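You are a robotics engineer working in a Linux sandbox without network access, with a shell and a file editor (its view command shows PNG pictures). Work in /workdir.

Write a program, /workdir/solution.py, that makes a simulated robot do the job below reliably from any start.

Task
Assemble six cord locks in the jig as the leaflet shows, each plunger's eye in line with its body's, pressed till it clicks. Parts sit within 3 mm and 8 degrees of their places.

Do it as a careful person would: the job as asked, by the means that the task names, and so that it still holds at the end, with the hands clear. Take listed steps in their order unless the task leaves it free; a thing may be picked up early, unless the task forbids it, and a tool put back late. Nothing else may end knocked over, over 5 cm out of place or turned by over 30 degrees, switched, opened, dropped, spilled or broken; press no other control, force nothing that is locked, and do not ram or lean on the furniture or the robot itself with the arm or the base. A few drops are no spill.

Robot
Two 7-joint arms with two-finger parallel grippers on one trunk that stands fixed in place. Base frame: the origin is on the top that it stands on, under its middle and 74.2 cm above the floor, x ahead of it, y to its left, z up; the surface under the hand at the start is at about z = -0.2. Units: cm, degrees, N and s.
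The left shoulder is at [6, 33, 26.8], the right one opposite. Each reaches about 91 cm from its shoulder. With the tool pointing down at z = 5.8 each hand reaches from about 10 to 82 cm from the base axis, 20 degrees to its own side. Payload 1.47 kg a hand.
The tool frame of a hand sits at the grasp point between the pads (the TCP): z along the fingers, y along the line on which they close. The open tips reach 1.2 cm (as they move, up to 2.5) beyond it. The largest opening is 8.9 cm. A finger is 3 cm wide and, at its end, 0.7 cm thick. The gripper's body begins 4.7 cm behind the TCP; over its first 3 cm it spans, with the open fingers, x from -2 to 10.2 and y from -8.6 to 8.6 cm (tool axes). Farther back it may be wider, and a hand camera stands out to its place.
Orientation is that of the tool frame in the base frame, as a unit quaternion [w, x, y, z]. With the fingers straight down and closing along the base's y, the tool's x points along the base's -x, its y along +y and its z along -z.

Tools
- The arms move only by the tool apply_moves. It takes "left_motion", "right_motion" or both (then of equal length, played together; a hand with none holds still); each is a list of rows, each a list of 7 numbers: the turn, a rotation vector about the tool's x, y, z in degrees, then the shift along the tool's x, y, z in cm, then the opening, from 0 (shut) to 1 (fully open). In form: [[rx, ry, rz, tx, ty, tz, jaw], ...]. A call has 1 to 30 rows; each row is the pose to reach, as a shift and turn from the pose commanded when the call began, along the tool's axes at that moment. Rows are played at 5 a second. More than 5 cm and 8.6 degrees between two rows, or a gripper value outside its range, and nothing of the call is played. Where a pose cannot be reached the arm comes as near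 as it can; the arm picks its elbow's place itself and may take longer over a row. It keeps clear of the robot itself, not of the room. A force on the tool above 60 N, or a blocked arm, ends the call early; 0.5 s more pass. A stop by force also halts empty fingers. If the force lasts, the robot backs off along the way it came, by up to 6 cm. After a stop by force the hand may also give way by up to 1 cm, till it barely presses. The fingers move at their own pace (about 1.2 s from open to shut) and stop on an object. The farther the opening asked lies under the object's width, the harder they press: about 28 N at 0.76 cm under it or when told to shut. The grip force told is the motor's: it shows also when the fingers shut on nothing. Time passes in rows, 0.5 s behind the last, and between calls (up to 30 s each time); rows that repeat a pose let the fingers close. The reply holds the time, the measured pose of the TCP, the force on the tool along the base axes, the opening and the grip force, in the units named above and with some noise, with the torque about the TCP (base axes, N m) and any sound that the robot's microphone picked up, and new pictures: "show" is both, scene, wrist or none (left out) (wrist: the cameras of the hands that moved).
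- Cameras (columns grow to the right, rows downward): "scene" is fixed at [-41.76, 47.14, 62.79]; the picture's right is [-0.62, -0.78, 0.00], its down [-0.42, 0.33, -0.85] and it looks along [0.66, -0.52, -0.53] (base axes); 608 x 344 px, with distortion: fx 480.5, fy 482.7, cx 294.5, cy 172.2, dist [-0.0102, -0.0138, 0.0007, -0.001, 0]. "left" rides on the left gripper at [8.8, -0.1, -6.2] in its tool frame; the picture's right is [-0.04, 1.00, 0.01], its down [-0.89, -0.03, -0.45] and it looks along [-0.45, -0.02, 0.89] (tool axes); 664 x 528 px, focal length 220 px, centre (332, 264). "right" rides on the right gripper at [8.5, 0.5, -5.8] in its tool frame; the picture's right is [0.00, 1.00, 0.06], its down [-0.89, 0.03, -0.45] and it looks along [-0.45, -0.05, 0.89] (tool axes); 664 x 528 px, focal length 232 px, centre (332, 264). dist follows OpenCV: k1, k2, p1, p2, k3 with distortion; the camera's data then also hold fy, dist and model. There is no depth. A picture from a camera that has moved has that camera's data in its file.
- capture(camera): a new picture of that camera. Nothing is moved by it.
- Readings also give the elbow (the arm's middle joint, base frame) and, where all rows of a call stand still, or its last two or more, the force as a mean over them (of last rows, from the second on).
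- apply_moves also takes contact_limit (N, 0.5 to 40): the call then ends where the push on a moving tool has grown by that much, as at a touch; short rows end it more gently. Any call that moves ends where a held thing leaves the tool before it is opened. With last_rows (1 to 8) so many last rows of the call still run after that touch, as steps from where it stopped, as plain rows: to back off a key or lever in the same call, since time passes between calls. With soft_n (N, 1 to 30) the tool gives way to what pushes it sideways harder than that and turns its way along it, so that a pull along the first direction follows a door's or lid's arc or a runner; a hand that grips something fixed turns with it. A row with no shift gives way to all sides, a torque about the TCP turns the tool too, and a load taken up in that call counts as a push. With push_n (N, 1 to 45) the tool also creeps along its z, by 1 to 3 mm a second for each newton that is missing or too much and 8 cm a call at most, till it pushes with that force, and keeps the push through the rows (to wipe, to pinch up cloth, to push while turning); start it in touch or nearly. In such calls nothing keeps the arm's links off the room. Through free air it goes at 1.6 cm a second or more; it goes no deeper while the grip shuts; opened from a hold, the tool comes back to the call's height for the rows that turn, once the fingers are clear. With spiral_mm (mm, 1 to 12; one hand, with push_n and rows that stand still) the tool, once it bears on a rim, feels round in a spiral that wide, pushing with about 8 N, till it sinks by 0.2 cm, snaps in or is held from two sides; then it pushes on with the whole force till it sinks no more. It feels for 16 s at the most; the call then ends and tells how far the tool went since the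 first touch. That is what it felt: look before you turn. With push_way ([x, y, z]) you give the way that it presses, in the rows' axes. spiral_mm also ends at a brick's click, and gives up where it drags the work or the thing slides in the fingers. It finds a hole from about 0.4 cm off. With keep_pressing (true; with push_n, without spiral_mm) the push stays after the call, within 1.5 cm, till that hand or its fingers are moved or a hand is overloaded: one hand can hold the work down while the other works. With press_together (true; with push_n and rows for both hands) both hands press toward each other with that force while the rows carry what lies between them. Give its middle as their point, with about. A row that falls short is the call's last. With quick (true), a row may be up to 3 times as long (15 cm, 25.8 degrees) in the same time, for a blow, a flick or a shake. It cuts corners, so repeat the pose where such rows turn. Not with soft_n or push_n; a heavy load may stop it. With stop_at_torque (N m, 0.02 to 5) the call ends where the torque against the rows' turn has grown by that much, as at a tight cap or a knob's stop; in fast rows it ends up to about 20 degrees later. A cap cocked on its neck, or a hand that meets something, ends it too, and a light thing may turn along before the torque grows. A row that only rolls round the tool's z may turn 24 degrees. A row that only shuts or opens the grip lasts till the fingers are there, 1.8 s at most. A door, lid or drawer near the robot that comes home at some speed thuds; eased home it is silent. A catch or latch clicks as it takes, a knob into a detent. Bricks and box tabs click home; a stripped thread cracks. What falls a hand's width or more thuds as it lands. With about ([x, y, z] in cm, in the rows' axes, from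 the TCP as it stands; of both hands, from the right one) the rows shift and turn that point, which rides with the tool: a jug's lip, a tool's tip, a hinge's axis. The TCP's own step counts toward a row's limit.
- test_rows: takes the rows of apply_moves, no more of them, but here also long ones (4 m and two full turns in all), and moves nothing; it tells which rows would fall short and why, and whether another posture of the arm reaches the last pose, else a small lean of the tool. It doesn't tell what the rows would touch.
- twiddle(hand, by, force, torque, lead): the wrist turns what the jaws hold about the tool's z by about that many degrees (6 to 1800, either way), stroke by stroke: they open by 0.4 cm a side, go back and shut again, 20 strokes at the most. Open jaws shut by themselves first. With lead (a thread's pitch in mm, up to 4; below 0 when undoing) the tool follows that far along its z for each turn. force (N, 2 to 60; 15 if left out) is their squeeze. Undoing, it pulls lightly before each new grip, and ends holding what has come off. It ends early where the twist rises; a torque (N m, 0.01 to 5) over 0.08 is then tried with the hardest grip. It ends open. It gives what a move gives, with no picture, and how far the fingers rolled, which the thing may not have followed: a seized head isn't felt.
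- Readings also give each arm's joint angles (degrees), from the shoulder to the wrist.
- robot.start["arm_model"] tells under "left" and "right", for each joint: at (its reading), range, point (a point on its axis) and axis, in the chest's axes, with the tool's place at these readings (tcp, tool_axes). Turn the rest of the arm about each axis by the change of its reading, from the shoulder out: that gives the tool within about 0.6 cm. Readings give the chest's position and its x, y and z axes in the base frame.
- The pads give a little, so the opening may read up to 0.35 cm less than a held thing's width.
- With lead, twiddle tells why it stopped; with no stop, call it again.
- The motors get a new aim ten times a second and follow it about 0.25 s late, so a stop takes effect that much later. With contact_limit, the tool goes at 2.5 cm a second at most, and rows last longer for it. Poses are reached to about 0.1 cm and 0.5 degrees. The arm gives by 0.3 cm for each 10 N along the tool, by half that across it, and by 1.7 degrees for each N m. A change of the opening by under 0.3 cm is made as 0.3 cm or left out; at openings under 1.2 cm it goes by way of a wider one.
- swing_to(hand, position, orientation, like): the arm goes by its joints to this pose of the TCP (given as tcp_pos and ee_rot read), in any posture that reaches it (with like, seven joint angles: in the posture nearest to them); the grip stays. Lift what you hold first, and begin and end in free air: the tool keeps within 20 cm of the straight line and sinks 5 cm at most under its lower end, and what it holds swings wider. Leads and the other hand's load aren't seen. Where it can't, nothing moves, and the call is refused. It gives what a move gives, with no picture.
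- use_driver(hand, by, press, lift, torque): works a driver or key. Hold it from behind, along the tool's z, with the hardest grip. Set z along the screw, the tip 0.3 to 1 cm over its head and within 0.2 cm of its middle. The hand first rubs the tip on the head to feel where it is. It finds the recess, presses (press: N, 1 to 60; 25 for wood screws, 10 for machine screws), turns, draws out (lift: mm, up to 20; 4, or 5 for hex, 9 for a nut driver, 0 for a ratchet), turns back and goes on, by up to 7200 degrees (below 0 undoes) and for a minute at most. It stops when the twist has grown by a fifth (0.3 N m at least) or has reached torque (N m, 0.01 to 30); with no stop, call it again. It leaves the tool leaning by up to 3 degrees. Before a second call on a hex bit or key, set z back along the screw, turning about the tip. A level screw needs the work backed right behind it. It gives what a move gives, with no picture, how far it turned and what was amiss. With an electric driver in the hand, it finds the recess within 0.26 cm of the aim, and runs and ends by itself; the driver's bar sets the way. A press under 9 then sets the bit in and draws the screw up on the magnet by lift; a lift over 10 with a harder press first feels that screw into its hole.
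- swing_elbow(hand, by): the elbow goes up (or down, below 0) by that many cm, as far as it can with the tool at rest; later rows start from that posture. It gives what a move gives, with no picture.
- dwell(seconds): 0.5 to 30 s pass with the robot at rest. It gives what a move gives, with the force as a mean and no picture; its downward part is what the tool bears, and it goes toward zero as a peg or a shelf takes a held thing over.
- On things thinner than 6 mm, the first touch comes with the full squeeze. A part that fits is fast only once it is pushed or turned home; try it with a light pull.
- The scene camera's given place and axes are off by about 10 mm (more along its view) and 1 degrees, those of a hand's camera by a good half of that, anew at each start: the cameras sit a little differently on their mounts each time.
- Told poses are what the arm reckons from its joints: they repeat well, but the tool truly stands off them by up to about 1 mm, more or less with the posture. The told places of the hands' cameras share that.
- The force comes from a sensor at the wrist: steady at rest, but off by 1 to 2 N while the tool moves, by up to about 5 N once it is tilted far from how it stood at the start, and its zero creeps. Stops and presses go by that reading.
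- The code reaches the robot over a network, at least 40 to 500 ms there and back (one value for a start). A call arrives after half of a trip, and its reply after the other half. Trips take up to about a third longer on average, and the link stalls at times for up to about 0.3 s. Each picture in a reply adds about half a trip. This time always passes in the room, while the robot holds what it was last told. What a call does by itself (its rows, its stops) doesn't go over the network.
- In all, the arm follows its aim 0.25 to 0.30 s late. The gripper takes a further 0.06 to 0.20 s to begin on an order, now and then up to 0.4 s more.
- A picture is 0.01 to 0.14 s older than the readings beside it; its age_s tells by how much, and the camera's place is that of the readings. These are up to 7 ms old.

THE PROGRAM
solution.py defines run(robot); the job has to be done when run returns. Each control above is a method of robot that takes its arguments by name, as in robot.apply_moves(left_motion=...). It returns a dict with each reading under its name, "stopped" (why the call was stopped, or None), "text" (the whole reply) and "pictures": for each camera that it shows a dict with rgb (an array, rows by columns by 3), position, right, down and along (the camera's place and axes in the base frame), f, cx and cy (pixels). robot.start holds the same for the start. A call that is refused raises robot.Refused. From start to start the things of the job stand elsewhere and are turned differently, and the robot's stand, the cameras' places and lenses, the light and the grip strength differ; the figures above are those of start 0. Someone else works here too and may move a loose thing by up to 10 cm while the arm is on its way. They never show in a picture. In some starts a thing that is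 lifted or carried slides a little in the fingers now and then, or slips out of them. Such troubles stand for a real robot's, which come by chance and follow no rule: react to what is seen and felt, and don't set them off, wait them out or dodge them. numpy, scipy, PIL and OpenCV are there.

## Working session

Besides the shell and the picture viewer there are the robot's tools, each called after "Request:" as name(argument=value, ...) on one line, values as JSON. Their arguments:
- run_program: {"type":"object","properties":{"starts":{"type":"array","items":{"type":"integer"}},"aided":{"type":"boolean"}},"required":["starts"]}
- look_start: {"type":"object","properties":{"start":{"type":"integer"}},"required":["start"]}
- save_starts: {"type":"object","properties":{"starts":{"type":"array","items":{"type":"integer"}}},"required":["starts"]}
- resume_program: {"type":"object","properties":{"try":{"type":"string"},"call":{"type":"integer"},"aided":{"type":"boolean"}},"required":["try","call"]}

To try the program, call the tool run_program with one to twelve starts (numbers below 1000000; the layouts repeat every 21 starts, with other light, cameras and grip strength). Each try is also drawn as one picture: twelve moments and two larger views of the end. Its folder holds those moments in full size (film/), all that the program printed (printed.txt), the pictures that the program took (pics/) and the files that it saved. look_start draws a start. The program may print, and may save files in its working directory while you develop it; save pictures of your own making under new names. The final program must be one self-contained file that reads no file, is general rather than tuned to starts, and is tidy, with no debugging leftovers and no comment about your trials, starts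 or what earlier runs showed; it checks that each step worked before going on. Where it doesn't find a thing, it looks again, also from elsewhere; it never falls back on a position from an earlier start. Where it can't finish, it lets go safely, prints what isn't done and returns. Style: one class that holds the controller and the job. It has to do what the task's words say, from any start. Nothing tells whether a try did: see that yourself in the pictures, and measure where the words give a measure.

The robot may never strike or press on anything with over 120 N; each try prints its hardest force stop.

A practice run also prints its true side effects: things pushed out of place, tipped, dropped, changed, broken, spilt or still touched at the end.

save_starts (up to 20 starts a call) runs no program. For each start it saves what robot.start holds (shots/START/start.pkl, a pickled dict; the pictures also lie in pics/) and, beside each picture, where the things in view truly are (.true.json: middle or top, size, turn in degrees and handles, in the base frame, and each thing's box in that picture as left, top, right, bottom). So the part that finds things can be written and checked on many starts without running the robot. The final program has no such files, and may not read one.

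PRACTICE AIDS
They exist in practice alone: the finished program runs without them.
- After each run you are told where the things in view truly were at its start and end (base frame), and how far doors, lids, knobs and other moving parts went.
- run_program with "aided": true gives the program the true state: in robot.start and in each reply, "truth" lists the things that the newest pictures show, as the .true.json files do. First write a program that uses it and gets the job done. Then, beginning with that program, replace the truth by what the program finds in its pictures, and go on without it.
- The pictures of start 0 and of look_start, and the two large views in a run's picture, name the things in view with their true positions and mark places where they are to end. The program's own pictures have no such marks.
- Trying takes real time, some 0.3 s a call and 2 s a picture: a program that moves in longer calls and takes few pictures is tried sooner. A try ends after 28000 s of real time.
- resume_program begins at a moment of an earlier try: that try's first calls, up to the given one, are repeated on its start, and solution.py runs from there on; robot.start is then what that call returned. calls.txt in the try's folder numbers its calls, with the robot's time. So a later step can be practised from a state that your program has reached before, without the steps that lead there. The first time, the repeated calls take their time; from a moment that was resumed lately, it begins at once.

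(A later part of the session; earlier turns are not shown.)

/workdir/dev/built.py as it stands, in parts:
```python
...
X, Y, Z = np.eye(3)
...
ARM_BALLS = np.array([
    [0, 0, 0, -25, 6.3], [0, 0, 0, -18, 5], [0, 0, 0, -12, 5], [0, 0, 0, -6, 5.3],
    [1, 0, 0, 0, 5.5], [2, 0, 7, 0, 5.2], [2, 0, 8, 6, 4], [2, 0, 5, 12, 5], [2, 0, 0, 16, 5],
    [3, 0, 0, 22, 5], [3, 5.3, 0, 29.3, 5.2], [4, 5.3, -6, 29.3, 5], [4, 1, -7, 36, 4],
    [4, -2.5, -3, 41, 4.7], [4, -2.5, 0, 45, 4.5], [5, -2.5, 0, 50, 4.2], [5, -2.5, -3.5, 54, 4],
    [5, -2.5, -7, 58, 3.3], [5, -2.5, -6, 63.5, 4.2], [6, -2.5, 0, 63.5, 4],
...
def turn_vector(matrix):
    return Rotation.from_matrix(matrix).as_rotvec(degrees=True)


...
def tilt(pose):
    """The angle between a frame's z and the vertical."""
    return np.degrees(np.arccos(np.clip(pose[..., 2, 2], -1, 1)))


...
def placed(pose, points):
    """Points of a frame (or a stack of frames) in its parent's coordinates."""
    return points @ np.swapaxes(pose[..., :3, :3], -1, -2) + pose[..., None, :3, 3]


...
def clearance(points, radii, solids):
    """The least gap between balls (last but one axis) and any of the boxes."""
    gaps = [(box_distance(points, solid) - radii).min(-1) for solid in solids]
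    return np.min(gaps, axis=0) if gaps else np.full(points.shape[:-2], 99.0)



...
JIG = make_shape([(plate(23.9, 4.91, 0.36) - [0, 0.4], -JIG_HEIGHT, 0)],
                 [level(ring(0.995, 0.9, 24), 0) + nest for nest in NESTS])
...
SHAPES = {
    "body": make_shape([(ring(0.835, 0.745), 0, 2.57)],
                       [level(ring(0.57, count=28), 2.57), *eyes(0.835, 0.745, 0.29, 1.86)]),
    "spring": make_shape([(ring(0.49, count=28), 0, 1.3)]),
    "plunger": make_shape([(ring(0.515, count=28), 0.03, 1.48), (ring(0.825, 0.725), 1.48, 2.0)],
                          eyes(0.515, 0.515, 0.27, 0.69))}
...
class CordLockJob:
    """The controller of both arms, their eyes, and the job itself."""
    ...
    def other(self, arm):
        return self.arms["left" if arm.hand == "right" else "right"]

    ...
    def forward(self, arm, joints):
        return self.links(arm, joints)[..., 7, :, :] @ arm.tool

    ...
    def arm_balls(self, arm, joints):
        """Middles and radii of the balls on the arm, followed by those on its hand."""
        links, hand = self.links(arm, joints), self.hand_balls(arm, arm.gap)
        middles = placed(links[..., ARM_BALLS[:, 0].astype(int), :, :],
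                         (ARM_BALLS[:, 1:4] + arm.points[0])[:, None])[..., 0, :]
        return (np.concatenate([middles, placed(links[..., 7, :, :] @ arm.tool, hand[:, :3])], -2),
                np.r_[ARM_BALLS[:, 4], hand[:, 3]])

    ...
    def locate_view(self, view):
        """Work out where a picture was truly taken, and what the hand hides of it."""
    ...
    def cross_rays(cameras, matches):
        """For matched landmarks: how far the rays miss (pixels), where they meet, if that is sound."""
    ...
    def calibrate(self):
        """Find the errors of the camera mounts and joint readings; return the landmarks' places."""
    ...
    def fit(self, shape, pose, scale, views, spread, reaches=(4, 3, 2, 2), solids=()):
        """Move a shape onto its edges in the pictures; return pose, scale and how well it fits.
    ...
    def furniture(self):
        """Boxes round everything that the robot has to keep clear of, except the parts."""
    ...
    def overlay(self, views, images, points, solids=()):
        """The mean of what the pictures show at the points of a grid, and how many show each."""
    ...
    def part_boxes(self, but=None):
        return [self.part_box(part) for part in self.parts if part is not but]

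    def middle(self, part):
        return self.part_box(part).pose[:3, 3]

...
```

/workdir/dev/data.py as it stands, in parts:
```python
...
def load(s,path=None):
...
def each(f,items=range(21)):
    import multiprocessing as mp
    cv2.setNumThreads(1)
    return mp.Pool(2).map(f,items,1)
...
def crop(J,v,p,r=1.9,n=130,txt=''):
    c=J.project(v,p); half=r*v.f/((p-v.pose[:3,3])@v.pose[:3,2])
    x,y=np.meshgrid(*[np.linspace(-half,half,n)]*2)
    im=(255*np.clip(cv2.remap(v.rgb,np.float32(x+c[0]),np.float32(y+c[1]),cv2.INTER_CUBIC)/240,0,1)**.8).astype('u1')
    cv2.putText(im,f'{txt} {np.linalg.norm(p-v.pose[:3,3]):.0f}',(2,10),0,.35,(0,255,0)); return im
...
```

```bash
cd /workdir && cat > dev/t31.py <<'E'
exec(open('/workdir/dev/data.py').read())
np.set_printoptions(precision=1, suppress=True, linewidth=200)
def feats(s):
    d,K,S=pickle.load(open(f'runs/025_start{s}/J.pkl','rb'))
    J=CordLockJob(d['robot']); J.__dict__.update(d); out=[]
    for w in S:
        a=J.arms[w.hand]; a.gap=w.gap; a.load=None
        ks=[k for k in K if k.call<=w.call]; J.parts=(ks[-1] if ks else K[0]).parts
        q=np.linspace(w.start,w.k['like'],21)
        m,r=J.arm_balls(a,q); th,tr=J.arm_balls(J.other(a),np.array(w.other)); c=len(ARM_BALLS)
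        def bt(mine,far,fr): return (np.linalg.norm(m[:,mine,None]-far[...,None,:,:],axis=-1)-r[mine,None]-fr).min((1,2))
        T=J.forward(a,q); F=J.furniture()
        g=dict(own1=bt(slice(16,c),m[:,:10],r[:10]),ownh=bt(slice(c,None),m[:,:10],r[:10]),own2=bt(slice(c+1,None),m[:,10:18],r[10:18]),oth=bt(slice(5,None),th,tr),
          trunk=clearance(m[:,5:c],r[5:c],J.trunk),trunkh=clearance(m[:,c:],r[c:],J.trunk),table=clearance(m[:,c:],r[c:],F[:1]),jig=clearance(m[:,c:],r[c:],F[1:3]+F[5:]),leaf=clearance(m[:,5:],r[5:],F[3:5]),
          parts=clearance(m[:,c:],r[c:],J.part_boxes()))
        out.append(dict(s=s,call=w.call,hand=w.hand,ref=bool(w.why),g=g,held=0.05<w.gap<1.4 and w.gap!=0,q=q,T=T))
    return out
D=sum(each(feats,[3,5,9,12,16,20]),[])
pickle.dump(D,open('/tmp/sw.pkl','wb'))
E
python3 dev/t31.py; cat > dev/t32.py <<'E'
exec(open('/workdir/dev/data.py').read())
np.set_printoptions(precision=1, suppress=True, linewidth=200)
D=pickle.load(open('/tmp/sw.pkl','rb'))
def fe(d):
    f={k:v[1:].min() for k,v in d['g'].items()}; q=d['q']; T=d['T']; tl=180-tilt(T)
    f.update(held=d['held'],flip=q[0,5]*q[-1,5]<0,j4=q[:,3].max(),tilt=tl.max()-max(tl[0],tl[-1]),dq=np.abs(q[0]-q[-1]).max(),dq5=abs(q[0,4]-q[-1,4]),j6=np.abs(q[:,5]).min(),zend=T[-1,2,3],z0=T[0,2,3],dist=np.linalg.norm(T[0,:3,3]-T[-1,:3,3]),rad=np.hypot(T[:,0,3],T[:,1,3]).min(),left=d['hand']=='left')
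    return f
F=[fe(d) for d in D]; names=list(F[0]); A=np.array([[f[n] for n in names] for f in F],float); y=np.array([d['ref'] for d in D])
def H(y): p=y.mean(); return 0 if p in(0,1) else -len(y)*(p*np.log(p)+(1-p)*np.log(1-p))
def tree(i,depth,pre=''):
    if depth==0 or H(y[i])<8: print(pre,'->',y[i].sum(),'/',len(i)); return
    best=(1e9,)
    for k in range(A.shape[1]):
        for t in np.unique(np.percentile(A[i,k],np.arange(2,99,2))):
            m=A[i,k]<=t
            if 3<m.sum()<len(i)-3: best=min(best,(H(y[i][m])+H(y[i][~m]),k,t))
    _,k,t=best; m=A[i,k]<=t
    tree(i[m],depth-1,pre+f' {names[k]}<={t:.1f}'); tree(i[~m],depth-1,pre+f' {names[k]}>{t:.1f}')
tree(np.arange(len(y)),5)
E
python3 dev/t32.py
```

```text
 oth<=7.1 zend<=34.4 dist<=5.0 dq5<=1.2 own1<=22.9 -> 7 / 15
 oth<=7.1 zend<=34.4 dist<=5.0 dq5<=1.2 own1>22.9 -> 1 / 21
 oth<=7.1 zend<=34.4 dist<=5.0 dq5>1.2 j6<=54.2 -> 12 / 12
 oth<=7.1 zend<=34.4 dist<=5.0 dq5>1.2 j6>54.2 -> 29 / 42
 oth<=7.1 zend<=34.4 dist>5.0 left<=0.0 j4<=124.8 -> 462 / 481
 oth<=7.1 zend<=34.4 dist>5.0 left<=0.0 j4>124.8 -> 40 / 54
 oth<=7.1 zend<=34.4 dist>5.0 left>0.0 -> 0 / 12
 oth<=7.1 zend>34.4 own2<=10.4 -> 3 / 8
 oth<=7.1 zend>34.4 own2>10.4 -> 0 / 48
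 oth>7.1 flip<=0.0 ownh<=7.1 zend<=12.5 trunkh<=10.3 -> 65 / 66
 oth>7.1 flip<=0.0 ownh<=7.1 zend<=12.5 trunkh>10.3 -> 0 / 5
 oth>7.1 flip<=0.0 ownh<=7.1 zend>12.5 ownh<=4.7 -> 6 / 8
 oth>7.1 flip<=0.0 ownh<=7.1 zend>12.5 ownh>4.7 -> 0 / 37
 oth>7.1 flip<=0.0 ownh>7.1 oth<=8.6 table<=21.0 -> 38 / 80
 oth>7.1 flip<=0.0 ownh>7.1 oth<=8.6 table>21.0 -> 1 / 63
 oth>7.1 flip<=0.0 ownh>7.1 oth>8.6 z0<=46.6 -> 0 / 497
 oth>7.1 flip<=0.0 ownh>7.1 oth>8.6 z0>46.6 -> 3 / 68
 oth>7.1 flip>0.0 z0<=15.8 rad<=42.0 -> 0 / 13
 oth>7.1 flip>0.0 z0<=15.8 rad>42.0 -> 4 / 5
 oth>7.1 flip>0.0 z0>15.8 ownh<=7.9 -> 103 / 103
 oth>7.1 flip>0.0 z0>15.8 ownh>7.9 own1<=10.6 -> 3 / 8
 oth>7.1 flip>0.0 z0>15.8 ownh>7.9 own1>10.6 -> 83 / 86
```

```bash
cd /workdir && cat > dev/lg.sh <<'E'
# usage: lg.sh run pattern before after
grep -v " press \| bore " runs/$1/log.txt | grep -B${3:-3} -A${4:-1} "$2" | sed 's/  */ /g; s/ jigyaw [-0-9.]*//; s/ goal .*//' | cut -c1-165
E
sh dev/lg.sh 025_start3 "not where\|would not\|did not close\|no hand\|snap" 3 1
```

```text
#135 271s inspect red body [ 30.8 -12.6 0.5] err [-0.22 0.18 -0.29] tilt 0/0 dyaw 0.1 quality=0.68
#135 271s plan red body [ 30.8 -12.6 0.5] right cost 0.1 lean 0/0 camz 0.0 open 0.9 load [0. 0. 4.09]
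#137 276s hover red body [ 30.8 -12.6 0.5] err [-0.22 0.18 -0.29] tilt 0/0 dyaw 0.1 quality=0.26 moved=0.19
Looking again, since the fingers did not close on the body
#156 305s inspect red body [25.2 -9.3 0.6] err [-0.21 -0.03 -0.2 ] tilt 0/0 dyaw -0.5 quality=0.68
--
#185 348s exam red body [27.1 12.1 1.3] err [ 0.01 0.04 -0.07] tilt 2/0 dyaw -1.2 quality=0.57
#198 366s exam red body [27.1 12.1 1.3] err [ 0.03 0.03 -0.06] tilt 2/0 dyaw 0.3 quality=0.56
#204 377s inspect yellow body [ 31.3 -28.1 0.8] err [-0.55 -0.78 -0.03] tilt 0/0 dyaw -53.0 quality=0.0
Looking again, since the body is not where it was
#220 408s inspect yellow body [ 25.8 -27.7 0.8] err [ 0.01 -0.05 0.01] tilt 0/0 dyaw -4.7 quality=0.64
--
#245 452s exam yellow body [27.2 8.4 1.3] err [ 0.01 0.02 -0.11] tilt 1/0 dyaw -2.0 quality=0.67
#258 470s exam yellow body [27.2 8.4 1.3] err [ 0.03 0.03 -0.1 ] tilt 1/0 dyaw 0.6 quality=0.65
#264 483s inspect yellow body [ 31.2 -28.1 0.8] err [-0.56 -0.77 -0.03] tilt 0/0 dyaw -53.0 quality=0.0
Looking again, since the body is not where it was
#280 514s inspect yellow body [ 31.8 -27.4 0.6] err [ 0.03 -0.14 -0.23] tilt 0/0 dyaw 0.2 quality=0.7
--
#302 552s lower yellow body [27.4 4.7 4.8] x=0 y=-0.15 short=0.72 depth=0.88 force=[-0.4 0.8 -0.2] stop=True
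#305 556s lower yellow body [27.4 4.7 4.8] x=0.3 y=0 short=0.63 depth=0.88 force=[-0.1 0.8 0. ] stop=True
#308 560s lower yellow body [27.4 4.7 4.8] x=-0.3 y=0 short=0.76 depth=0.88 force=[-0.3 0.7 -0.1] stop=True
Looking again, since the body would not go in
#329 605s inspect yellow body [ 32. -27.5 0.6] err [ 0.11 -0.2 -0.24] tilt 0/0 dyaw 0.7 quality=0.72
--
#386 690s lower blue body [27.6 1. 4.8] x=0 y=-0.15 short=0.55 depth=0.88 force=[-1.1 1.3 -0.3] stop=True
#389 694s lower blue body [27.6 1. 4.8] x=0.3 y=0 short=0.75 depth=0.88 force=[-1.1 0.7 -0.3] stop=True
#392 699s lower blue body [27.6 1. 4.8] x=-0.3 y=0 short=0.74 depth=0.88 force=[-0.7 0.7 -0.8] stop=True
Looking again, since the body would not go in
#413 734s inspect blue body [ 30.5 -16.2 0.6] err [-0.13 -0.14 -0.19] tilt 0/0 dyaw -7.3 quality=0.69
--
#435 770s lower blue body [27.6 1.1 4.8] x=0 y=-0.15 short=0.67 depth=0.88 force=[-1.1 0.6 -0.2] stop=True
#438 774s lower blue body [27.6 1.1 4.8] x=0.3 y=0 short=0.76 depth=0.88 force=[-0.7 0.8 -0.3] stop=True
#441 778s lower blue body [27.6 1.1 4.8] x=-0.3 y=0 short=0.83 depth=0.88 force=[-0.9 0.7 0.2] stop=True
Looking again, since the body would not go in
#462 810s inspect blue body [ 30.4 -16.4 0.6] err [-0.17 -0.09 -0.19] tilt 0/0 dyaw 2.6 quality=0.67
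--
#507 890s lower red body [27.7 -2.6 4.8] x=0 y=0 short=0.51 depth=0.88 force=[-0.8 0.6 0.1] stop=True
#510 895s lower red body [27.7 -2.6 4.8] x=0.15 y=0 short=-0.16 depth=0.88 force=[-0.5 0.8 -0.6] stop=False
#516 902s exam red body [27.8 -2.7 1.3] err [ 0.12 0.04 -0.1 ] tilt 1/0 dyaw 2.5 quality=0.53
Looking again, since no hand can get at nest 6
#532 928s inspect red body [27.9 -2.6 1.2] err [ 0.19 0.09 -0.18] tilt 0/0 dyaw 0.2 quality=0.65
--
#567 996s hover red body [27.8 -2.6 1.4] err [-0. -0.02 -0. ] tilt 0/0 dyaw 1.2 quality=0.55 moved=0.1
Looking again, since the arm found no free way
#599 1048s inspect red body [27.9 -2.3 1.4] err [ 0.05 0.39 -0.05] tilt 0/0 dyaw 59.6 quality=0.32
Looking again, since the body is not where it was
#613 1070s inspect red plunger [27.4 -2.9 1.2] err [ 3.74 -4.55 1.04] tilt 0/77 dyaw 72.1 quality=0.31
Looking again, since the body is not where it was
#629 1096s inspect red body [27.6 -2.7 1.2] err [-0.18 -0.05 -0.16] tilt 0/0 dyaw 0.7 quality=0.64
--
#676 1175s inspect red body [13.1 16.6 0.5] err [-0.21 0.15 -0.28] tilt 0/0 dyaw -1.0 quality=0.71
#676 1175s plan red body [13.1 16.6 0.5] right cost 0.1 lean 0/0 camz 0.0 open 0.9 load [0. 0. 4.09]
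#678 1179s hover red body [13.1 16.6 0.5] err [-0.21 0.15 -0.28] tilt 0/0 dyaw -1.0 quality=0.17 moved=0.06
Looking again, since the body is not where it was
#730 1248s inspect steel spring [ 20.1 -21.6 0.2] err [-0.03 -0.04 -0.05] tilt 0/0 dyaw -7.0 quality=1
--
#1002 1756s plan blue plunger [44. 25.5 0.2] left cost 3.3 lean 45/36 camz 0.7 open 0.9 load [-0.09 -0. 3.47]
#1007 1767s hover blue plunger [44. 25.5 0.2] err [0.02 0.07 0.02] tilt 81/81 dyaw 0.1 quality=0.61 moved=0.05
#1014 1778s over blue plunger [27.6 1. 6.3] err [ 0.01 -0.01 -0.04] tilt 0/0 dyaw -0.5 
#1016 !! apply_moves None snap
#1016 1784s lower blue plunger [27.6 1. 6.3] x=0 y=0 short=-0.08 depth=0.94 force=[-0.3 0.1 1.9] stop=False
```

```bash
cd /workdir && sh dev/lg.sh 025_start5 "slipped" 4 4; echo =====; sh dev/lg.sh 025_start12 "Looking" 4 5; echo ====;  tail -32 runs/025_start16/log.txt | cut -c1-150 | grep -v "\^"
```

```text
#303 624s inspect steel spring [ 31.4 -20.1 0.4] err [0.06 0.05 0.01] tilt 0/0 dyaw 39.0 quality=1
#303 624s plan steel spring [ 31.4 -20.1 0.4] right cost 1.1 lean 0/0 camz 0.0 open 0.9 load [ 0. -0. 3.21]
#308 637s hover steel spring [ 31.4 -20.1 0.4] err [0.06 0.05 0.01] tilt 0/0 dyaw 39.0 quality=1 moved=0.03
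#313 !! apply_moves stopped in row 7 (right hand): the held thing left the tool; the commanded pose is now the measured one None
Looking again, since the part slipped out of the fingers
#327 668s inspect steel spring [ 33.2 -11.6 0.4] err [0.02 0.03 0.01] tilt 0/0 dyaw -77.0 quality=1
#327 668s plan steel spring [ 33.2 -11.6 0.4] right cost 1.1 lean 0/0 camz 0.0 open 0.9 load [0. 0. 3.21]
#329 673s hover steel spring [ 33.2 -11.6 0.4] err [0.02 0.03 0.01] tilt 0/0 dyaw -77.0 quality=1 moved=0.04
#335 682s over steel spring [27.9 -5.2 6.7] err [-0.02 -0.05 -0.03] tilt 0/0 dyaw -76.7 
=====
#143 324s lower red body [24.4 3.7 4.5] x=0 y=0 short=0.03 depth=0.91 force=[-0.7 0.9 3.4] stop=False
#149 336s exam red body [24.4 3.6 0.9] err [ 0.01 -0.05 0.01] tilt 1/0 dyaw -1.0 quality=0.72
#155 349s inspect yellow body [ 20.9 -38.3 0.3] err [-0.03 0.03 0.04] tilt 0/0 dyaw -0.3 quality=0.69
#155 349s plan yellow body [ 20.9 -38.3 0.3] right cost 2.0 lean 0/0 camz 0.0 open 0.9 load [0. 0. 4.16]
Looking again, since the arm found no free way
#173 400s inspect yellow body [ 20.9 -38.3 0.3] err [-0.03 0.03 0.05] tilt 0/0 dyaw 0.3 quality=0.67
#173 400s plan yellow body [ 20.9 -38.3 0.3] right cost 3.9 lean 30/30 camz -0.5 open 0.5 load [1.03 0. 3.89]
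#175 407s hover yellow body [ 20.9 -38.3 0.3] err [-0.03 0.03 0.05] tilt 0/0 dyaw 0.3 quality=0.72 moved=0.22
#181 419s over yellow body [23.5 -0.1 4.4] err [-0.08 0.02 0. ] tilt 0/0 dyaw -0.0 
#183 425s lower yellow body [23.5 -0.1 4.4] x=0 y=0 short=0.02 depth=0.91 force=[-0.4 -0.4 0.9] stop=True
--
#195 449s inspect yellow body [34.9 -9.2 0.3] err [0.02 0. 0.03] tilt 0/0 dyaw -0.5 quality=0.66
#195 449s plan yellow body [34.9 -9.2 0.3] left cost 0.3 lean 0/0 camz 0.0 open 0.9 load [0. 0. 4.16]
#200 461s hover yellow body [34.9 -9.2 0.3] err [0.02 0. 0.03] tilt 0/0 dyaw -0.5 quality=0.7 moved=0.02
#205 !! swing_to stopped (left hand): the held thing left the tool; the commanded pose is now the measured one None
Looking again, since the part slipped out of the fingers
#219 495s inspect yellow body [27.6 -6.1 -0.1] err [ 0. 0.07 -0.01] tilt 90/90 dyaw 0.7 quality=0.57
#219 495s aside yellow body [27.6 -6.1 -0.1] right cost inf lean 0/0 camz 0.0 open 0.9 load [ 0.54 -1.29 2.09]
#223 531s hover yellow body [27.6 -6.1 -0.1] err [ 0. 0.07 -0.01] tilt 90/90 dyaw 0.7 quality=0.53 moved=0.06
#237 558s inspect yellow body [23.7 22.5 -0.1] err [ 0.02 0.01 -0.04] tilt 90/90 dyaw 0.5 quality=0.52
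#237 558s aside yellow body [23.7 22.5 -0.1] left cost inf lean 15/15 camz -0.3 open 0.9 load [-0.91 -0. 2.63]
--
#466 1129s inspect blue plunger [13.1 15.6 -0. ] err [-0.04 -0.03 -0.02] tilt 0/0 dyaw -0.3 quality=0.63
#466 1129s plan blue plunger [13.1 15.6 -0. ] right cost 0.1 lean 0/0 camz 0.0 open 0.9 load [-0. 0. 3.85]
#468 1136s hover blue plunger [13.1 15.6 -0. ] err [-0.04 -0.03 -0.02] tilt 0/0 dyaw -0.3 quality=0.59 moved=0.04
#473 !! swing_to stopped (right hand): the held thing left the tool; the commanded pose is now the measured one None
Looking again, since the part slipped out of the fingers
#489 1175s inspect blue plunger [ 15.6 -17. -0.3] err [-0.07 0.07 0.01] tilt 81/81 dyaw 0.3 quality=0.58
#489 1175s aside blue plunger [ 15.6 -17. -0.3] left cost 5.1 lean 0/0 camz 0.0 open 0.9 load [-1.08 -1.01 2.26]
#494 1187s hover blue plunger [ 15.6 -17. -0.3] err [-0.07 0.07 0.01] tilt 81/81 dyaw 0.3 quality=0.64 moved=0.08
#508 1220s inspect blue plunger [27.9 20.2 -0.3] err [ 0.06 0.05 -0.02] tilt 81/81 dyaw 0.6 quality=0.65
#508 1220s plan blue plunger [27.9 20.2 -0.3] right cost 5.1 lean 38/44 camz 0.6 open 0.9 load [ 0.13 -0. 3.37]
====
  File "solution.py", line 1648, in assemble
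    if len(nest.parts) == done and self.persist(self.fit_part, kind, nest) and kind == "plunger":
  File "solution.py", line 1638, in persist
    self.recover()
  File "solution.py", line 1626, in recover
    self.last_seen = self.set_down(arm, arm.load.origin @ arm.load.pose)[:3, 3]
  File "solution.py", line 1435, in set_down
    self.reach(arm, raised(pose, HOVER))
  File "solution.py", line 613, in reach
    if not self.travel(arm, goal):
  File "solution.py", line 602, in travel
    if poses and self.play(arm, poses):
  File "solution.py", line 489, in play
    self.reply = self.robot.apply_moves(**self.rows(arm, chunk), **options)
  File "solution.py", line 1693, in wrapped
    try: r = f(**k)
Refused: row 1 steps farther than a row can; nothing moved
```

```bash
cd /workdir && cat >> dev/data.py <<'E'
def from_run(name):
    d,K,S=pickle.load(open(f'/workdir/runs/{name}/J.pkl','rb'))
    J=CordLockJob(d['robot']); lim={h:a.limits for h,a in J.arms.items()}; d.pop('trunk'); d.pop('feet'); J.__dict__.update(d)
    for h,a in J.arms.items(): a.limits=lim[h]; a.strains={}; a.load=None
    for k in K: k.view.arm=J.arms[k.view.arm]
    for v in J.views+[k.view for k in K]: J.locate_view(v)
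    return J,K,S
E
cat > dev/t33.py <<'E'
exec(open('/workdir/dev/data.py').read())
np.set_printoptions(precision=3, suppress=True, linewidth=200)
J,K,S=from_run('025_start3'); J0,_=load(3)
print(J.arms['left'].limits.T)
for j in (J,J0):
    print(len(j.views),sum(v.arm.hand=='right' for v in j.views),len(j.matches),j.scale,j.jig.pose[:3,3])
    for a in j.arms.values(): print(a.hand,a.errors, a.mount[:3,3])
    cams=np.array([v.pose for v in j.views]); miss,p,snd=j.cross_rays(cams,j.matches)
    r=np.array([v.arm.hand=='right' for v in j.views]); t=r[np.int32(j.matches[:,0])]*1+r[np.int32(j.matches[:,1])]
    for k in range(3): m=np.abs(miss[snd&(t==k)]); print(k,len(m),(m<1).sum(),(m<0.3).sum(),np.median(m[m<3]))
for i in range(2):
    J.calibrate()
    for a in J.arms.values(): print(a.hand,a.errors)
for a in J.arms.values(): a.errors=np.zeros(12)
J.calibrate()
for a in J.arms.values(): print(a.hand,a.errors)
E
python3 dev/t33.py
```

```text
[[-175. -116. -175.   -3. -175.  -95. -175.]
 [ 175.  118.  175.  181.  175.  178.  175.]]
39 20 36396 0.9726262912643097 [27.354  6.607  0.98 ]
left [ 0.014  0.426 -0.371  0.227  0.382  0.267  0.055 -0.063  0.048 -0.049  0.016 -0.056] [ 9.142  0.159 -6.319]
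right [ 0.173  0.349 -0.155 -0.498  0.101  0.117  0.063  0.004 -0.066  0.058  0.014 -0.002] [ 8.534 -0.406 -6.358]
0 4793 1740 1084 0.27800355388504944
1 7368 2457 1575 0.2543155005591255
2 7625 4145 2764 0.227219077827183
40 20 35382 0.9729935910814779 [27.354  6.604  0.97 ]
left [ 0.025  0.426 -0.387  0.215  0.359  0.261  0.066 -0.047  0.054 -0.053 -0.001 -0.052] [ 9.142  0.177 -6.327]
right [ 0.177  0.335 -0.139 -0.513  0.097  0.147  0.08  -0.018 -0.085  0.067 -0.028  0.013] [ 8.532 -0.407 -6.343]
0 4563 1702 1041 0.31249122713997246
1 7623 2432 1522 0.26715285823580637
2 7377 3953 2678 0.22537483412679674
left [ 0.014  0.426 -0.371  0.228  0.382  0.266  0.055 -0.063  0.048 -0.049  0.015 -0.056]
right [ 0.173  0.349 -0.155 -0.498  0.1    0.117  0.063  0.004 -0.066  0.058  0.014 -0.002]
left [ 0.014  0.426 -0.371  0.228  0.382  0.266  0.055 -0.063  0.048 -0.049  0.015 -0.056]
right [ 0.173  0.349 -0.155 -0.498  0.1    0.117  0.063  0.004 -0.066  0.058  0.014 -0.002]
left [ 0.014  0.426 -0.371  0.227  0.383  0.268  0.054 -0.063  0.048 -0.049  0.016 -0.056]
right [ 0.173  0.349 -0.155 -0.497  0.1    0.116  0.063  0.004 -0.066  0.058  0.014 -0.002]
```

```bash
cd /workdir && grep "inspect\|hover\|plan\|exam" runs/025_start3/log.txt | sed 's/  */ /g; s/ jigyaw [-0-9.]*//; s/ camz .*//; s/tilt.*dyaw//' | awk 'NR<=12 || (NR>62 && NR<95)'; cat > dev/t33.py <<'E'
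exec(open('/workdir/dev/data.py').read())
np.set_printoptions(precision=2, suppress=True, linewidth=200)
J,K,S=from_run('025_start3')
ims=[]
for k in K[:16]:
    v=k.view; m=np.linalg.inv(v.tool)@v.told
    p,_,q=J.fit(JIG,J.jig.pose,J.scale,[v],(1,1,1,0,0,1,0),(6,4,3,2,2))
    print(k.call,k.tag,v.arm.hand,m[:3,3],turn_vector(m[:3,:3]),v.f,v.centre,'jig',p[:3,3]-J.jig.pose[:3,3],round(q,2))
for v in J.views[::8]:
    m=np.linalg.inv(v.tool)@v.told; print(v.arm.hand,m[:3,3],turn_vector(m[:3,:3]),v.f)
E
python3 dev/t33.py
```

```text
#84 172s inspect blue body [14.1 11.3 0.8] err [ 0.01 -0.07 0. ]  -2.9 quality=0.67
#84 172s plan blue body [14.1 11.3 0.8] right cost 0.2 lean 0/0
#107 219s inspect blue body [14.1 11.3 0.8] err [ 0.02 -0.07 -0.01]  -5.7 quality=0.69
#107 219s plan blue body [14.1 11.3 0.8] right cost 0.2 lean 0/0
#112 233s hover blue body [14.1 11.3 0.8] err [ 0.02 -0.07 -0.01]  -5.7 quality=0.75 moved=0.11
#129 261s exam blue body [26.9 15.8 1.4] err [ 0.03 -0.03 -0.03]  -2.1 quality=0.58
#135 271s inspect red body [ 30.8 -12.6 0.5] err [-0.22 0.18 -0.29]  0.1 quality=0.68
#135 271s plan red body [ 30.8 -12.6 0.5] right cost 0.1 lean 0/0
#137 276s hover red body [ 30.8 -12.6 0.5] err [-0.22 0.18 -0.29]  0.1 quality=0.26 moved=0.19
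#156 305s inspect red body [25.2 -9.3 0.6] err [-0.21 -0.03 -0.2 ]  -0.5 quality=0.68
#156 305s plan red body [25.2 -9.3 0.6] right cost 0.1 lean 0/0
#158 309s hover red body [25.2 -9.3 0.6] err [-0.21 -0.03 -0.2 ]  -0.5 quality=0.71 moved=0.09
#751 1290s plan steel spring [ 20.4 -15.6 0.2] left cost 1.3 lean 0/0
#753 1298s hover steel spring [ 20.4 -15.6 0.2] err [ 0.09 -0.05 -0.05]  71.0 quality=1 moved=0.03
#769 1326s inspect steel spring [ 45. -15. 0.2] err [-0.02 -0.02 -0.05]  5.0 quality=1
#769 1326s plan steel spring [ 45. -15. 0.2] right cost 1.0 lean 0/0
#774 1339s hover steel spring [ 45. -15. 0.2] err [-0.02 -0.02 -0.05]  5.0 quality=1 moved=0.04
#790 1366s inspect steel spring [42.5 -1.1 0.2] err [ 0.04 -0.03 -0.05]  -41.0 quality=1
#790 1366s plan steel spring [42.5 -1.1 0.2] right cost 1.6 lean 0/0
#792 1375s hover steel spring [42.5 -1.1 0.2] err [ 0.04 -0.03 -0.05]  -41.0 quality=1 moved=0.02
#808 1403s inspect steel spring [19.2 2.3 0.2] err [ 0.06 -0.03 -0.05]  -18.0 quality=1
#808 1403s plan steel spring [19.2 2.3 0.2] left cost 1.0 lean 0/0
#813 1415s hover steel spring [19.2 2.3 0.2] err [ 0.06 -0.03 -0.05]  -18.0 quality=1 moved=0.04
#829 1444s inspect blue plunger [17.8 -6.5 0.2] err [-0.05 -0. 0.01]  0.7 quality=0.64
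#829 1444s plan blue plunger [17.8 -6.5 0.2] left cost 3.8 lean 38/43
#831 1450s hover blue plunger [17.8 -6.5 0.2] err [-0.05 -0. 0.01]  0.7 quality=0.72 moved=0.03
#846 1477s exam blue plunger [26.9 15.8 2.7] err [ 0.01 -0.02 -0.13]  -1.5 quality=0.72
#857 1494s exam blue plunger [26.9 15.8 2.5] err [-0.01 0. -0.05]  -1.8 quality=0.76
#861 1508s inspect red plunger [17.8 10.5 0.1] err [-0.04 0.01 -0.05]  -0.7 quality=0.59
#861 1508s plan red plunger [17.8 10.5 0.1] right cost 4.4 lean 38/43
#865 1518s hover red plunger [17.8 10.5 0.1] err [-0.04 0.01 -0.05]  -0.7 quality=0.69 moved=0.06
#879 1542s exam red plunger [27.1 12.2 2.6] err [ 0. 0.08 -0.16]  -0.9 quality=0.63
#890 1557s exam red plunger [27.1 12.2 2.5] err [ 0.04 0.11 -0.1 ]  1.3 quality=0.69
#894 1565s inspect yellow plunger [15.4 -2. 0.2] err [-0. -0.01 0.05]  0.5 quality=0.52
#894 1565s plan yellow plunger [15.4 -2. 0.2] right cost 3.4 lean 45/36
#896 1570s hover yellow plunger [15.4 -2. 0.2] err [-0. -0.01 0.05]  0.5 quality=0.49 moved=0.07
#910 1596s exam yellow plunger [27.2 8.4 2.6] err [-0.04 0.02 -0.18]  -0.9 quality=0.7
#921 1615s exam yellow plunger [27.2 8.4 2.5] err [-0.03 -0.05 -0.11]  -1.0 quality=0.72
#925 1622s inspect yellow plunger [23.7 1.6 0.3] err [ 0.01 -0.02 0.05]  -51.7 quality=0.45
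#929 1636s hover yellow plunger [23.7 1.6 0.3] err [ 0.01 -0.02 0.05]  -51.7 quality=0.45 moved=0.08
#942 1659s inspect yellow plunger [ 17.7 -14.9 0.2] err [ 0.04 -0.07 -0. ]  -49.3 quality=0.44
#942 1659s plan yellow plunger [ 17.7 -14.9 0.2] right cost 7.5 lean 38/44
#946 1672s hover yellow plunger [ 17.7 -14.9 0.2] err [ 0.04 -0.07 -0. ]  -49.3 quality=0.54 moved=0.23
#961 1698s exam yellow plunger [27.5 4.8 2.7] err [ 0.06 -0.03 -0.11]  -6.9 quality=0.64
84 inspect left [ 9.37  0.13 -5.77] [-20.41 -22.34  85.75] 249.1 [331.5 263.5] jig [-0.02 -0.03 -0.01] 0.81
84 inspect left [ 9.34  0.14 -5.79] [-20.35 -22.31  85.69] 249.1 [331.5 263.5] jig [-0.02 -0.05  0.04] 0.82
107 inspect left [ 9.35  0.13 -5.8 ] [-20.27 -22.2   85.7 ] 249.1 [331.5 263.5] jig [ 0.01 -0.04  0.  ] 0.83
107 inspect left [ 9.34  0.09 -5.76] [-20.48 -22.24  85.65] 249.1 [331.5 263.5] jig [-0.   -0.04  0.  ] 0.82
112 hover right [ 8.7  -0.54 -6.06] [-25.06 -28.25  91.97] 231.0 [331.5 263.5] jig [-0.07 -0.03  0.1 ] 0.7
118 over right [ 8.73 -0.58 -6.05] [-25.05 -28.34  91.87] 231.0 [331.5 263.5] jig [-0.01  0.    0.02] 0.63
129 exam right [ 8.76 -0.56 -6.08] [-25.01 -28.36  91.84] 231.0 [331.5 263.5] jig [-0.01  0.01  0.03] 0.67
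129 exam right [ 8.75 -0.53 -6.05] [-24.98 -28.41  91.86] 231.0 [331.5 263.5] jig [-0.01 -0.02  0.04] 0.66
131 bore right [ 8.74 -0.56 -6.03] [-25.   -28.37  91.85] 231.0 [331.5 263.5] jig [-0.04 -0.03  0.  ] 0.82
135 inspect right [ 8.75 -0.59 -6.03] [-25.03 -28.28  91.92] 231.0 [331.5 263.5] jig [-0.31  0.11 -0.16] 0.39
135 inspect right [ 8.75 -0.56 -6.07] [-25.   -28.33  91.88] 231.0 [331.5 263.5] jig [ 0.06 -0.04  0.09] 0.6
137 hover right [ 8.73 -0.57 -6.05] [-25.02 -28.41  91.88] 231.0 [331.5 263.5] jig [-0.04 -0.02  0.08] 0.6
156 inspect right [ 8.73 -0.57 -6.04] [-25.08 -28.36  91.95] 231.0 [331.5 263.5] jig [-0.05 -0.02 -0.01] 0.51
156 inspect right [ 8.75 -0.57 -6.07] [-25.03 -28.35  91.95] 231.0 [331.5 263.5] jig [-0.01 -0.01  0.07] 0.69
158 hover right [ 8.76 -0.54 -6.03] [-25.1  -28.39  91.87] 231.0 [331.5 263.5] jig [-0.   -0.03  0.05] 0.65
164 over right [ 8.75 -0.57 -6.06] [-25.05 -28.39  91.98] 231.0 [331.5 263.5] jig [-0.02  0.02  0.04] 0.69
left [ 9.34  0.13 -5.79] [-20.34 -22.33  85.7 ] 249.1
right [ 8.79 -0.57 -6.04] [-25.07 -28.41  91.95] 231.0
right [ 8.76 -0.57 -6.03] [-25.15 -28.38  91.87] 231.0
left [ 9.34  0.13 -5.78] [-20.43 -22.37  85.71] 249.1
left [ 9.34  0.11 -5.79] [-20.38 -22.36  85.71] 249.1
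```

```bash
cd /workdir && cat > dev/show.py <<'E'
exec(open('/workdir/dev/data.py').read())
J,K,S=from_run(sys.argv[1]); calls=[int(c) for c in sys.argv[2:]]
cols=[]
for k in K:
    if k.call in calls:
        v=k.view; d=np.linalg.norm(v.pose[:3,3]-k.pose[:3,3]); half=2.1*v.f/((k.pose[:3,3]-v.pose[:3,3])@v.pose[:3,2])
        a=cv2.resize(overlay(J,v,SHAPES[k.kind],k.pose,J.scale,half,90/half,1.2),(180,180))
        b=crop(J,v,J.middle(k),2.1,180,f'{k.call} {k.tag}')
        cols.append(np.vstack([b,a]))
while len(cols)>8 and len(cols)%8: cols.append(0*cols[0])
cv2.imwrite('/tmp/show.png',np.vstack([np.hstack(cols[i:i+8]) for i in range(0,len(cols),8)])[...,::-1])
E
python3 dev/show.py 025_start3 107 135 137 156 204 280 925 929 961
```

```text
(no output)
```

View /tmp/show.png

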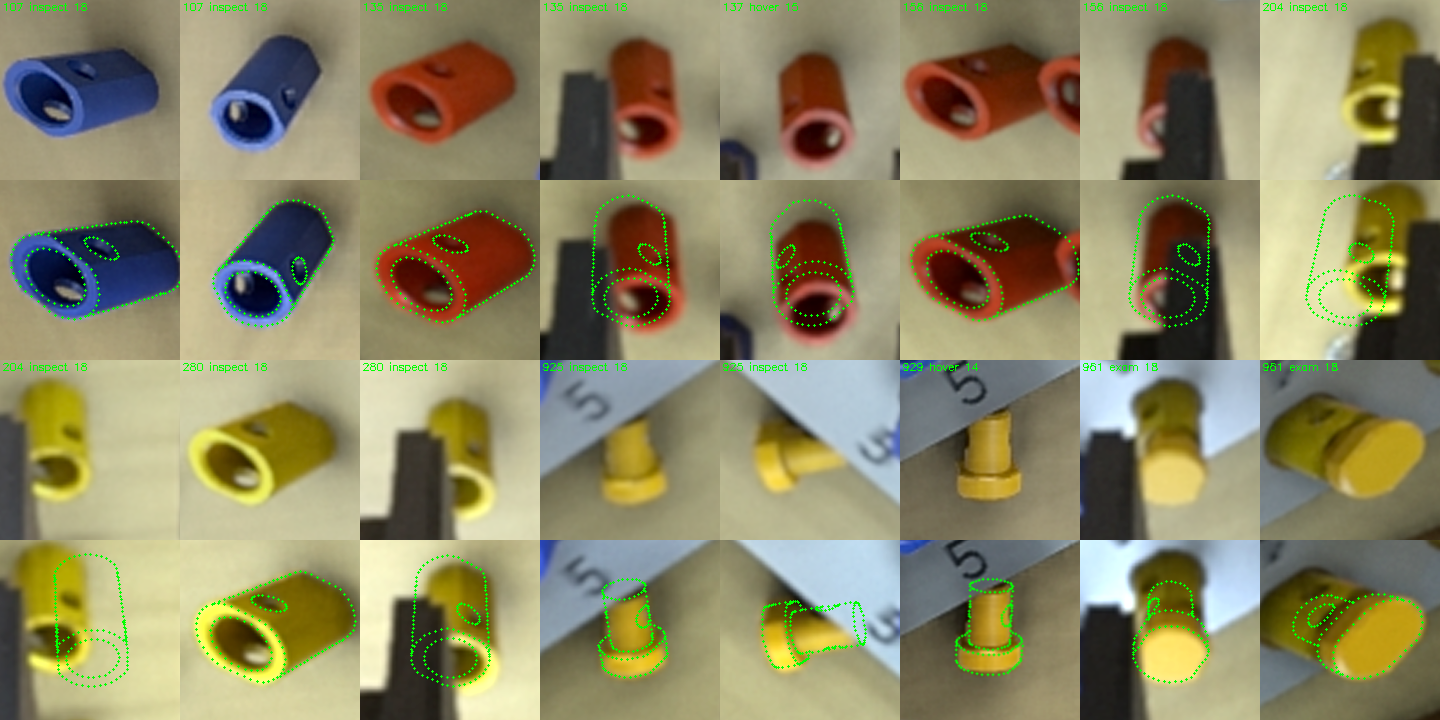

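```bash
cd /workdir && for s in 3 5 9 12 20; do echo == $s; grep "heard=snap" runs/025_start$s/log.txt | sed 's/.*force=//'; done; grep " bore \|lower steel" runs/025_start3/log.txt | sed 's/err.*coil/coil/' | cut -c1-130; grep -A22 "^#1016 !!" runs/025_start3/log.txt | cut -c1-150
```

```text
== 3
[-2.1  1.7  9.4] at=[ 0.07 -0.05 -0.1 ] heard=snap
[-2.4 -2.4 11.1] at=[ 0.07  0.15 -0.12] heard=snap
[-0.5 -2.5 10.5] at=[ 0.09  0.12 -0.11] heard=snap
[-1.5 -1.6  9.9] at=[ 0.02  0.05 -0.17] heard=snap
== 5
[-2.2 -3.7 29.1] at=[ 0.07  0.1  -0.2 ] heard=snap
[-5.   4.6 45.6] at=[ 0.02 -0.12 -0.18] heard=snap
[-5.5 -4.8 40.9] at=[ 0.05  0.12 -0.16] heard=snap
[-6.7 -1.8 45. ] at=[ 0.05  0.09 -0.18] heard=snap
[-3.5 -4.1 44.5] at=[ 0.07  0.09 -0.18] heard=snap
[-1.6 12.1 39.2] at=[ 0.12 -0.07 -0.13] heard=snap
== 9
[-0.4 -4.5 16.5] at=[ 0.07  0.1  -0.19] heard=snap
[-0.5  1.5  9.6] at=[ 0.07 -0.08 -0.07] heard=snap
[-0.8 -2.9 17.1] at=[ 0.01  0.13 -0.11] heard=snap
[-3.   3.8 16.4] at=[ 0.1  -0.07 -0.1 ] heard=snap
[-2.9 -5.3 24.6] at=[ 0.07  0.14 -0.09] heard=snap
[-0.1  2.8 15.6] at=[ 0.07 -0.07 -0.15] heard=snap
== 12
[-2.3 -5.1 17.3] at=[ 0.05  0.11 -0.08] heard=snap
[-3.1 -3.8 23.6] at=[ 0.01  0.15 -0.13] heard=snap
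[-1.5 -4.8 18.3] at=[ 0.05  0.08 -0.11] heard=snap
[-0.1 -2.6  9.2] at=[ 0.03  0.1  -0.07] heard=snap
[-1.8 -3.  19. ] at=[ 0.13  0.1  -0.14] heard=snap
== 20
[-3.8  1.3 17. ] at=[ 0.07 -0.08 -0.13] heard=snap
[-3.2 -4.6 23.6] at=[ 0.05  0.18 -0.2 ] heard=snap
[-1.2 -5.  24.6] at=[ 0.08  0.14 -0.21] heard=snap
#131 264s bore blue body [26.9 15.8  1.4] coil=0.75 rim=1.13
#200 368s bore red body [27.1 12.1  1.3] coil=0.73 rim=1.0
#260 473s bore yellow body [27.2  8.4  1.3] coil=0.73 rim=1.53
#360 649s bore yellow body [27.4  4.8  1.4] coil=0.47 rim=1.54
#493 860s bore blue body [27.6  1.   1.3] coil=0.92 rim=1.17
#743 1277s lower steel spring [27.  15.7  6.2]  x=0 y=0 short=-0.02 depth=0.53 force=[-0.7  0.4  0. ] stop=False
#747 1283s bore blue body [26.9 15.8  1.4] coil=0.22 rim=1.11
#761 1313s lower steel spring [27.1 12.   6.2]  x=0 y=0 short=0.0 depth=0.53 force=[-0.6  0.4  0.1] stop=False
#765 1319s bore red body [27.1 12.1  1.3] coil=0.11 rim=1.04
#782 1354s lower steel spring [27.2  8.4  6.2]  x=0 y=0 short=0.0 depth=0.53 force=[-1.   0.4 -0.1] stop=False
#786 1359s bore yellow body [27.2  8.4  1.3] coil=0.13 rim=1.48
#800 1392s lower steel spring [27.4  4.7  6.2]  x=0 y=0 short=-0.03 depth=0.53 force=[-1.   0.5 -0.1] stop=False
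#804 1397s bore yellow body [27.4  4.8  1.4] coil=0.12 rim=1.7
#821 1433s lower steel spring [27.6  0.9  6.3]  x=0 y=0 short=-0.06 depth=0.53 force=[-0.8 -0.1 -0.6] stop=False
#825 1438s bore blue body [27.6  1.   1.3] coil=0.33 rim=1.11
#1016 !! apply_moves None snap
#1016 1784s lower blue plunger [27.6  1.   6.3]  x=0 y=0 short=-0.08 depth=0.94 force=[-0.3  0.1  1.9] stop=False
#1022 1793s exam blue plunger [27.6  1.1  2.5] err [-0.03  0.05 -0.06] tilt 1/0 dyaw -0.2 jigyaw -0.8 quality=0.74
#1027 1801s press blue plunger [27.6  1.1  2.5]  force=[-1.4  0.9  9.8] at=[ 0.08 -0.12  0.06] heard=None
#1028 1803s press blue plunger [27.6  1.1  2.5]  force=[-2.4  1.3 17.1] at=[ 0.1  -0.08  0.04] heard=None
#1029 1804s press blue plunger [27.6  1.1  2.5]  force=[-2.9  2.8 23.7] at=[ 0.1  -0.11  0.03] heard=None
#1030 1806s press blue plunger [27.6  1.1  2.5]  force=[-3.6  4.  31.6] at=[ 0.11 -0.12  0.01] heard=None
#1031 1808s press blue plunger [27.6  1.1  2.5]  force=[-2.5  3.5 35. ] at=[ 0.07 -0.1  -0.  ] heard=None
#1032 1809s press blue plunger [27.6  1.1  2.5]  force=[-2.   4.4 39. ] at=[ 0.03 -0.13 -0.  ] heard=None
#1033 1811s press blue plunger [27.6  1.1  2.5]  force=[-2.9  4.5 44.9] at=[ 0.05 -0.12 -0.01] heard=None
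#1034 1812s press blue plunger [27.6  1.1  2.5]  force=[-3.   2.3 43.8] at=[ 0.07 -0.05 -0.03] heard=None
#1041 1823s press blue plunger [27.6  1.1  2.5]  force=[-1.7  1.1  8.3] at=[ 0.06 -0.03  0.08] heard=None
#1042 1824s press blue plunger [27.6  1.1  2.5]  force=[-2.7  4.3 17.1] at=[ 0.08 -0.09  0.06] heard=None
#1043 1826s press blue plunger [27.6  1.1  2.5]  force=[-3.1  4.9 23. ] at=[ 0.1  -0.08  0.04] heard=None
#1044 1828s press blue plunger [27.6  1.1  2.5]  force=[-3.4  6.5 29.4] at=[ 0.08 -0.11  0.02] heard=None
#1045 1829s press blue plunger [27.6  1.1  2.5]  force=[-4.2  6.7 35.2] at=[ 0.1  -0.09  0.01] heard=None
#1046 1831s press blue plunger [27.6  1.1  2.5]  force=[-4.1  7.3 39.5] at=[ 0.08 -0.1   0.  ] heard=None
#1047 1832s press blue plunger [27.6  1.1  2.5]  force=[-4.7  7.5 45.3] at=[ 0.09 -0.08 -0.01] heard=None
#1048 1834s press blue plunger [27.6  1.1  2.5]  force=[-3.8  6.6 44.7] at=[ 0.06 -0.06 -0.01] heard=None
#1055 1844s press blue plunger [27.6  1.1  2.5]  force=[-1.   1.6 10.5] at=[ 0.07 -0.11  0.07] heard=None
#1056 1846s press blue plunger [27.6  1.1  2.5]  force=[-2.4  2.3 16.8] at=[ 0.12 -0.11  0.05] heard=None
#1057 1848s press blue plunger [27.6  1.1  2.5]  force=[-2.1  3.9 24.4] at=[ 0.09 -0.11  0.03] heard=None
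#1058 1849s press blue plunger [27.6  1.1  2.5]  force=[-2.7  4.3 30.1] at=[ 0.1  -0.1   0.01] heard=None
```

```bash
cd /workdir && cat > dev/t34.py <<'E'
exec(open('/workdir/dev/data.py').read())
rows=[]
for r in ['024_start0']+[f'025_start{s}' for s in (3,5,9,12,20)]:
    J,K,S=from_run(r)
    ims=[crop(J,k.view,placed(k.pose,2.0*Z[None])[0],1.1,110,f"{k.info['coil']:.2f}") for k in K if k.tag=='bore'][:12]
    rows.append(np.hstack(ims+[0*ims[0]]*(12-len(ims))))
cv2.imwrite('/tmp/show.png',np.vstack(rows)[...,::-1])
E
python3 dev/t34.py
```

```text
(no output)
```

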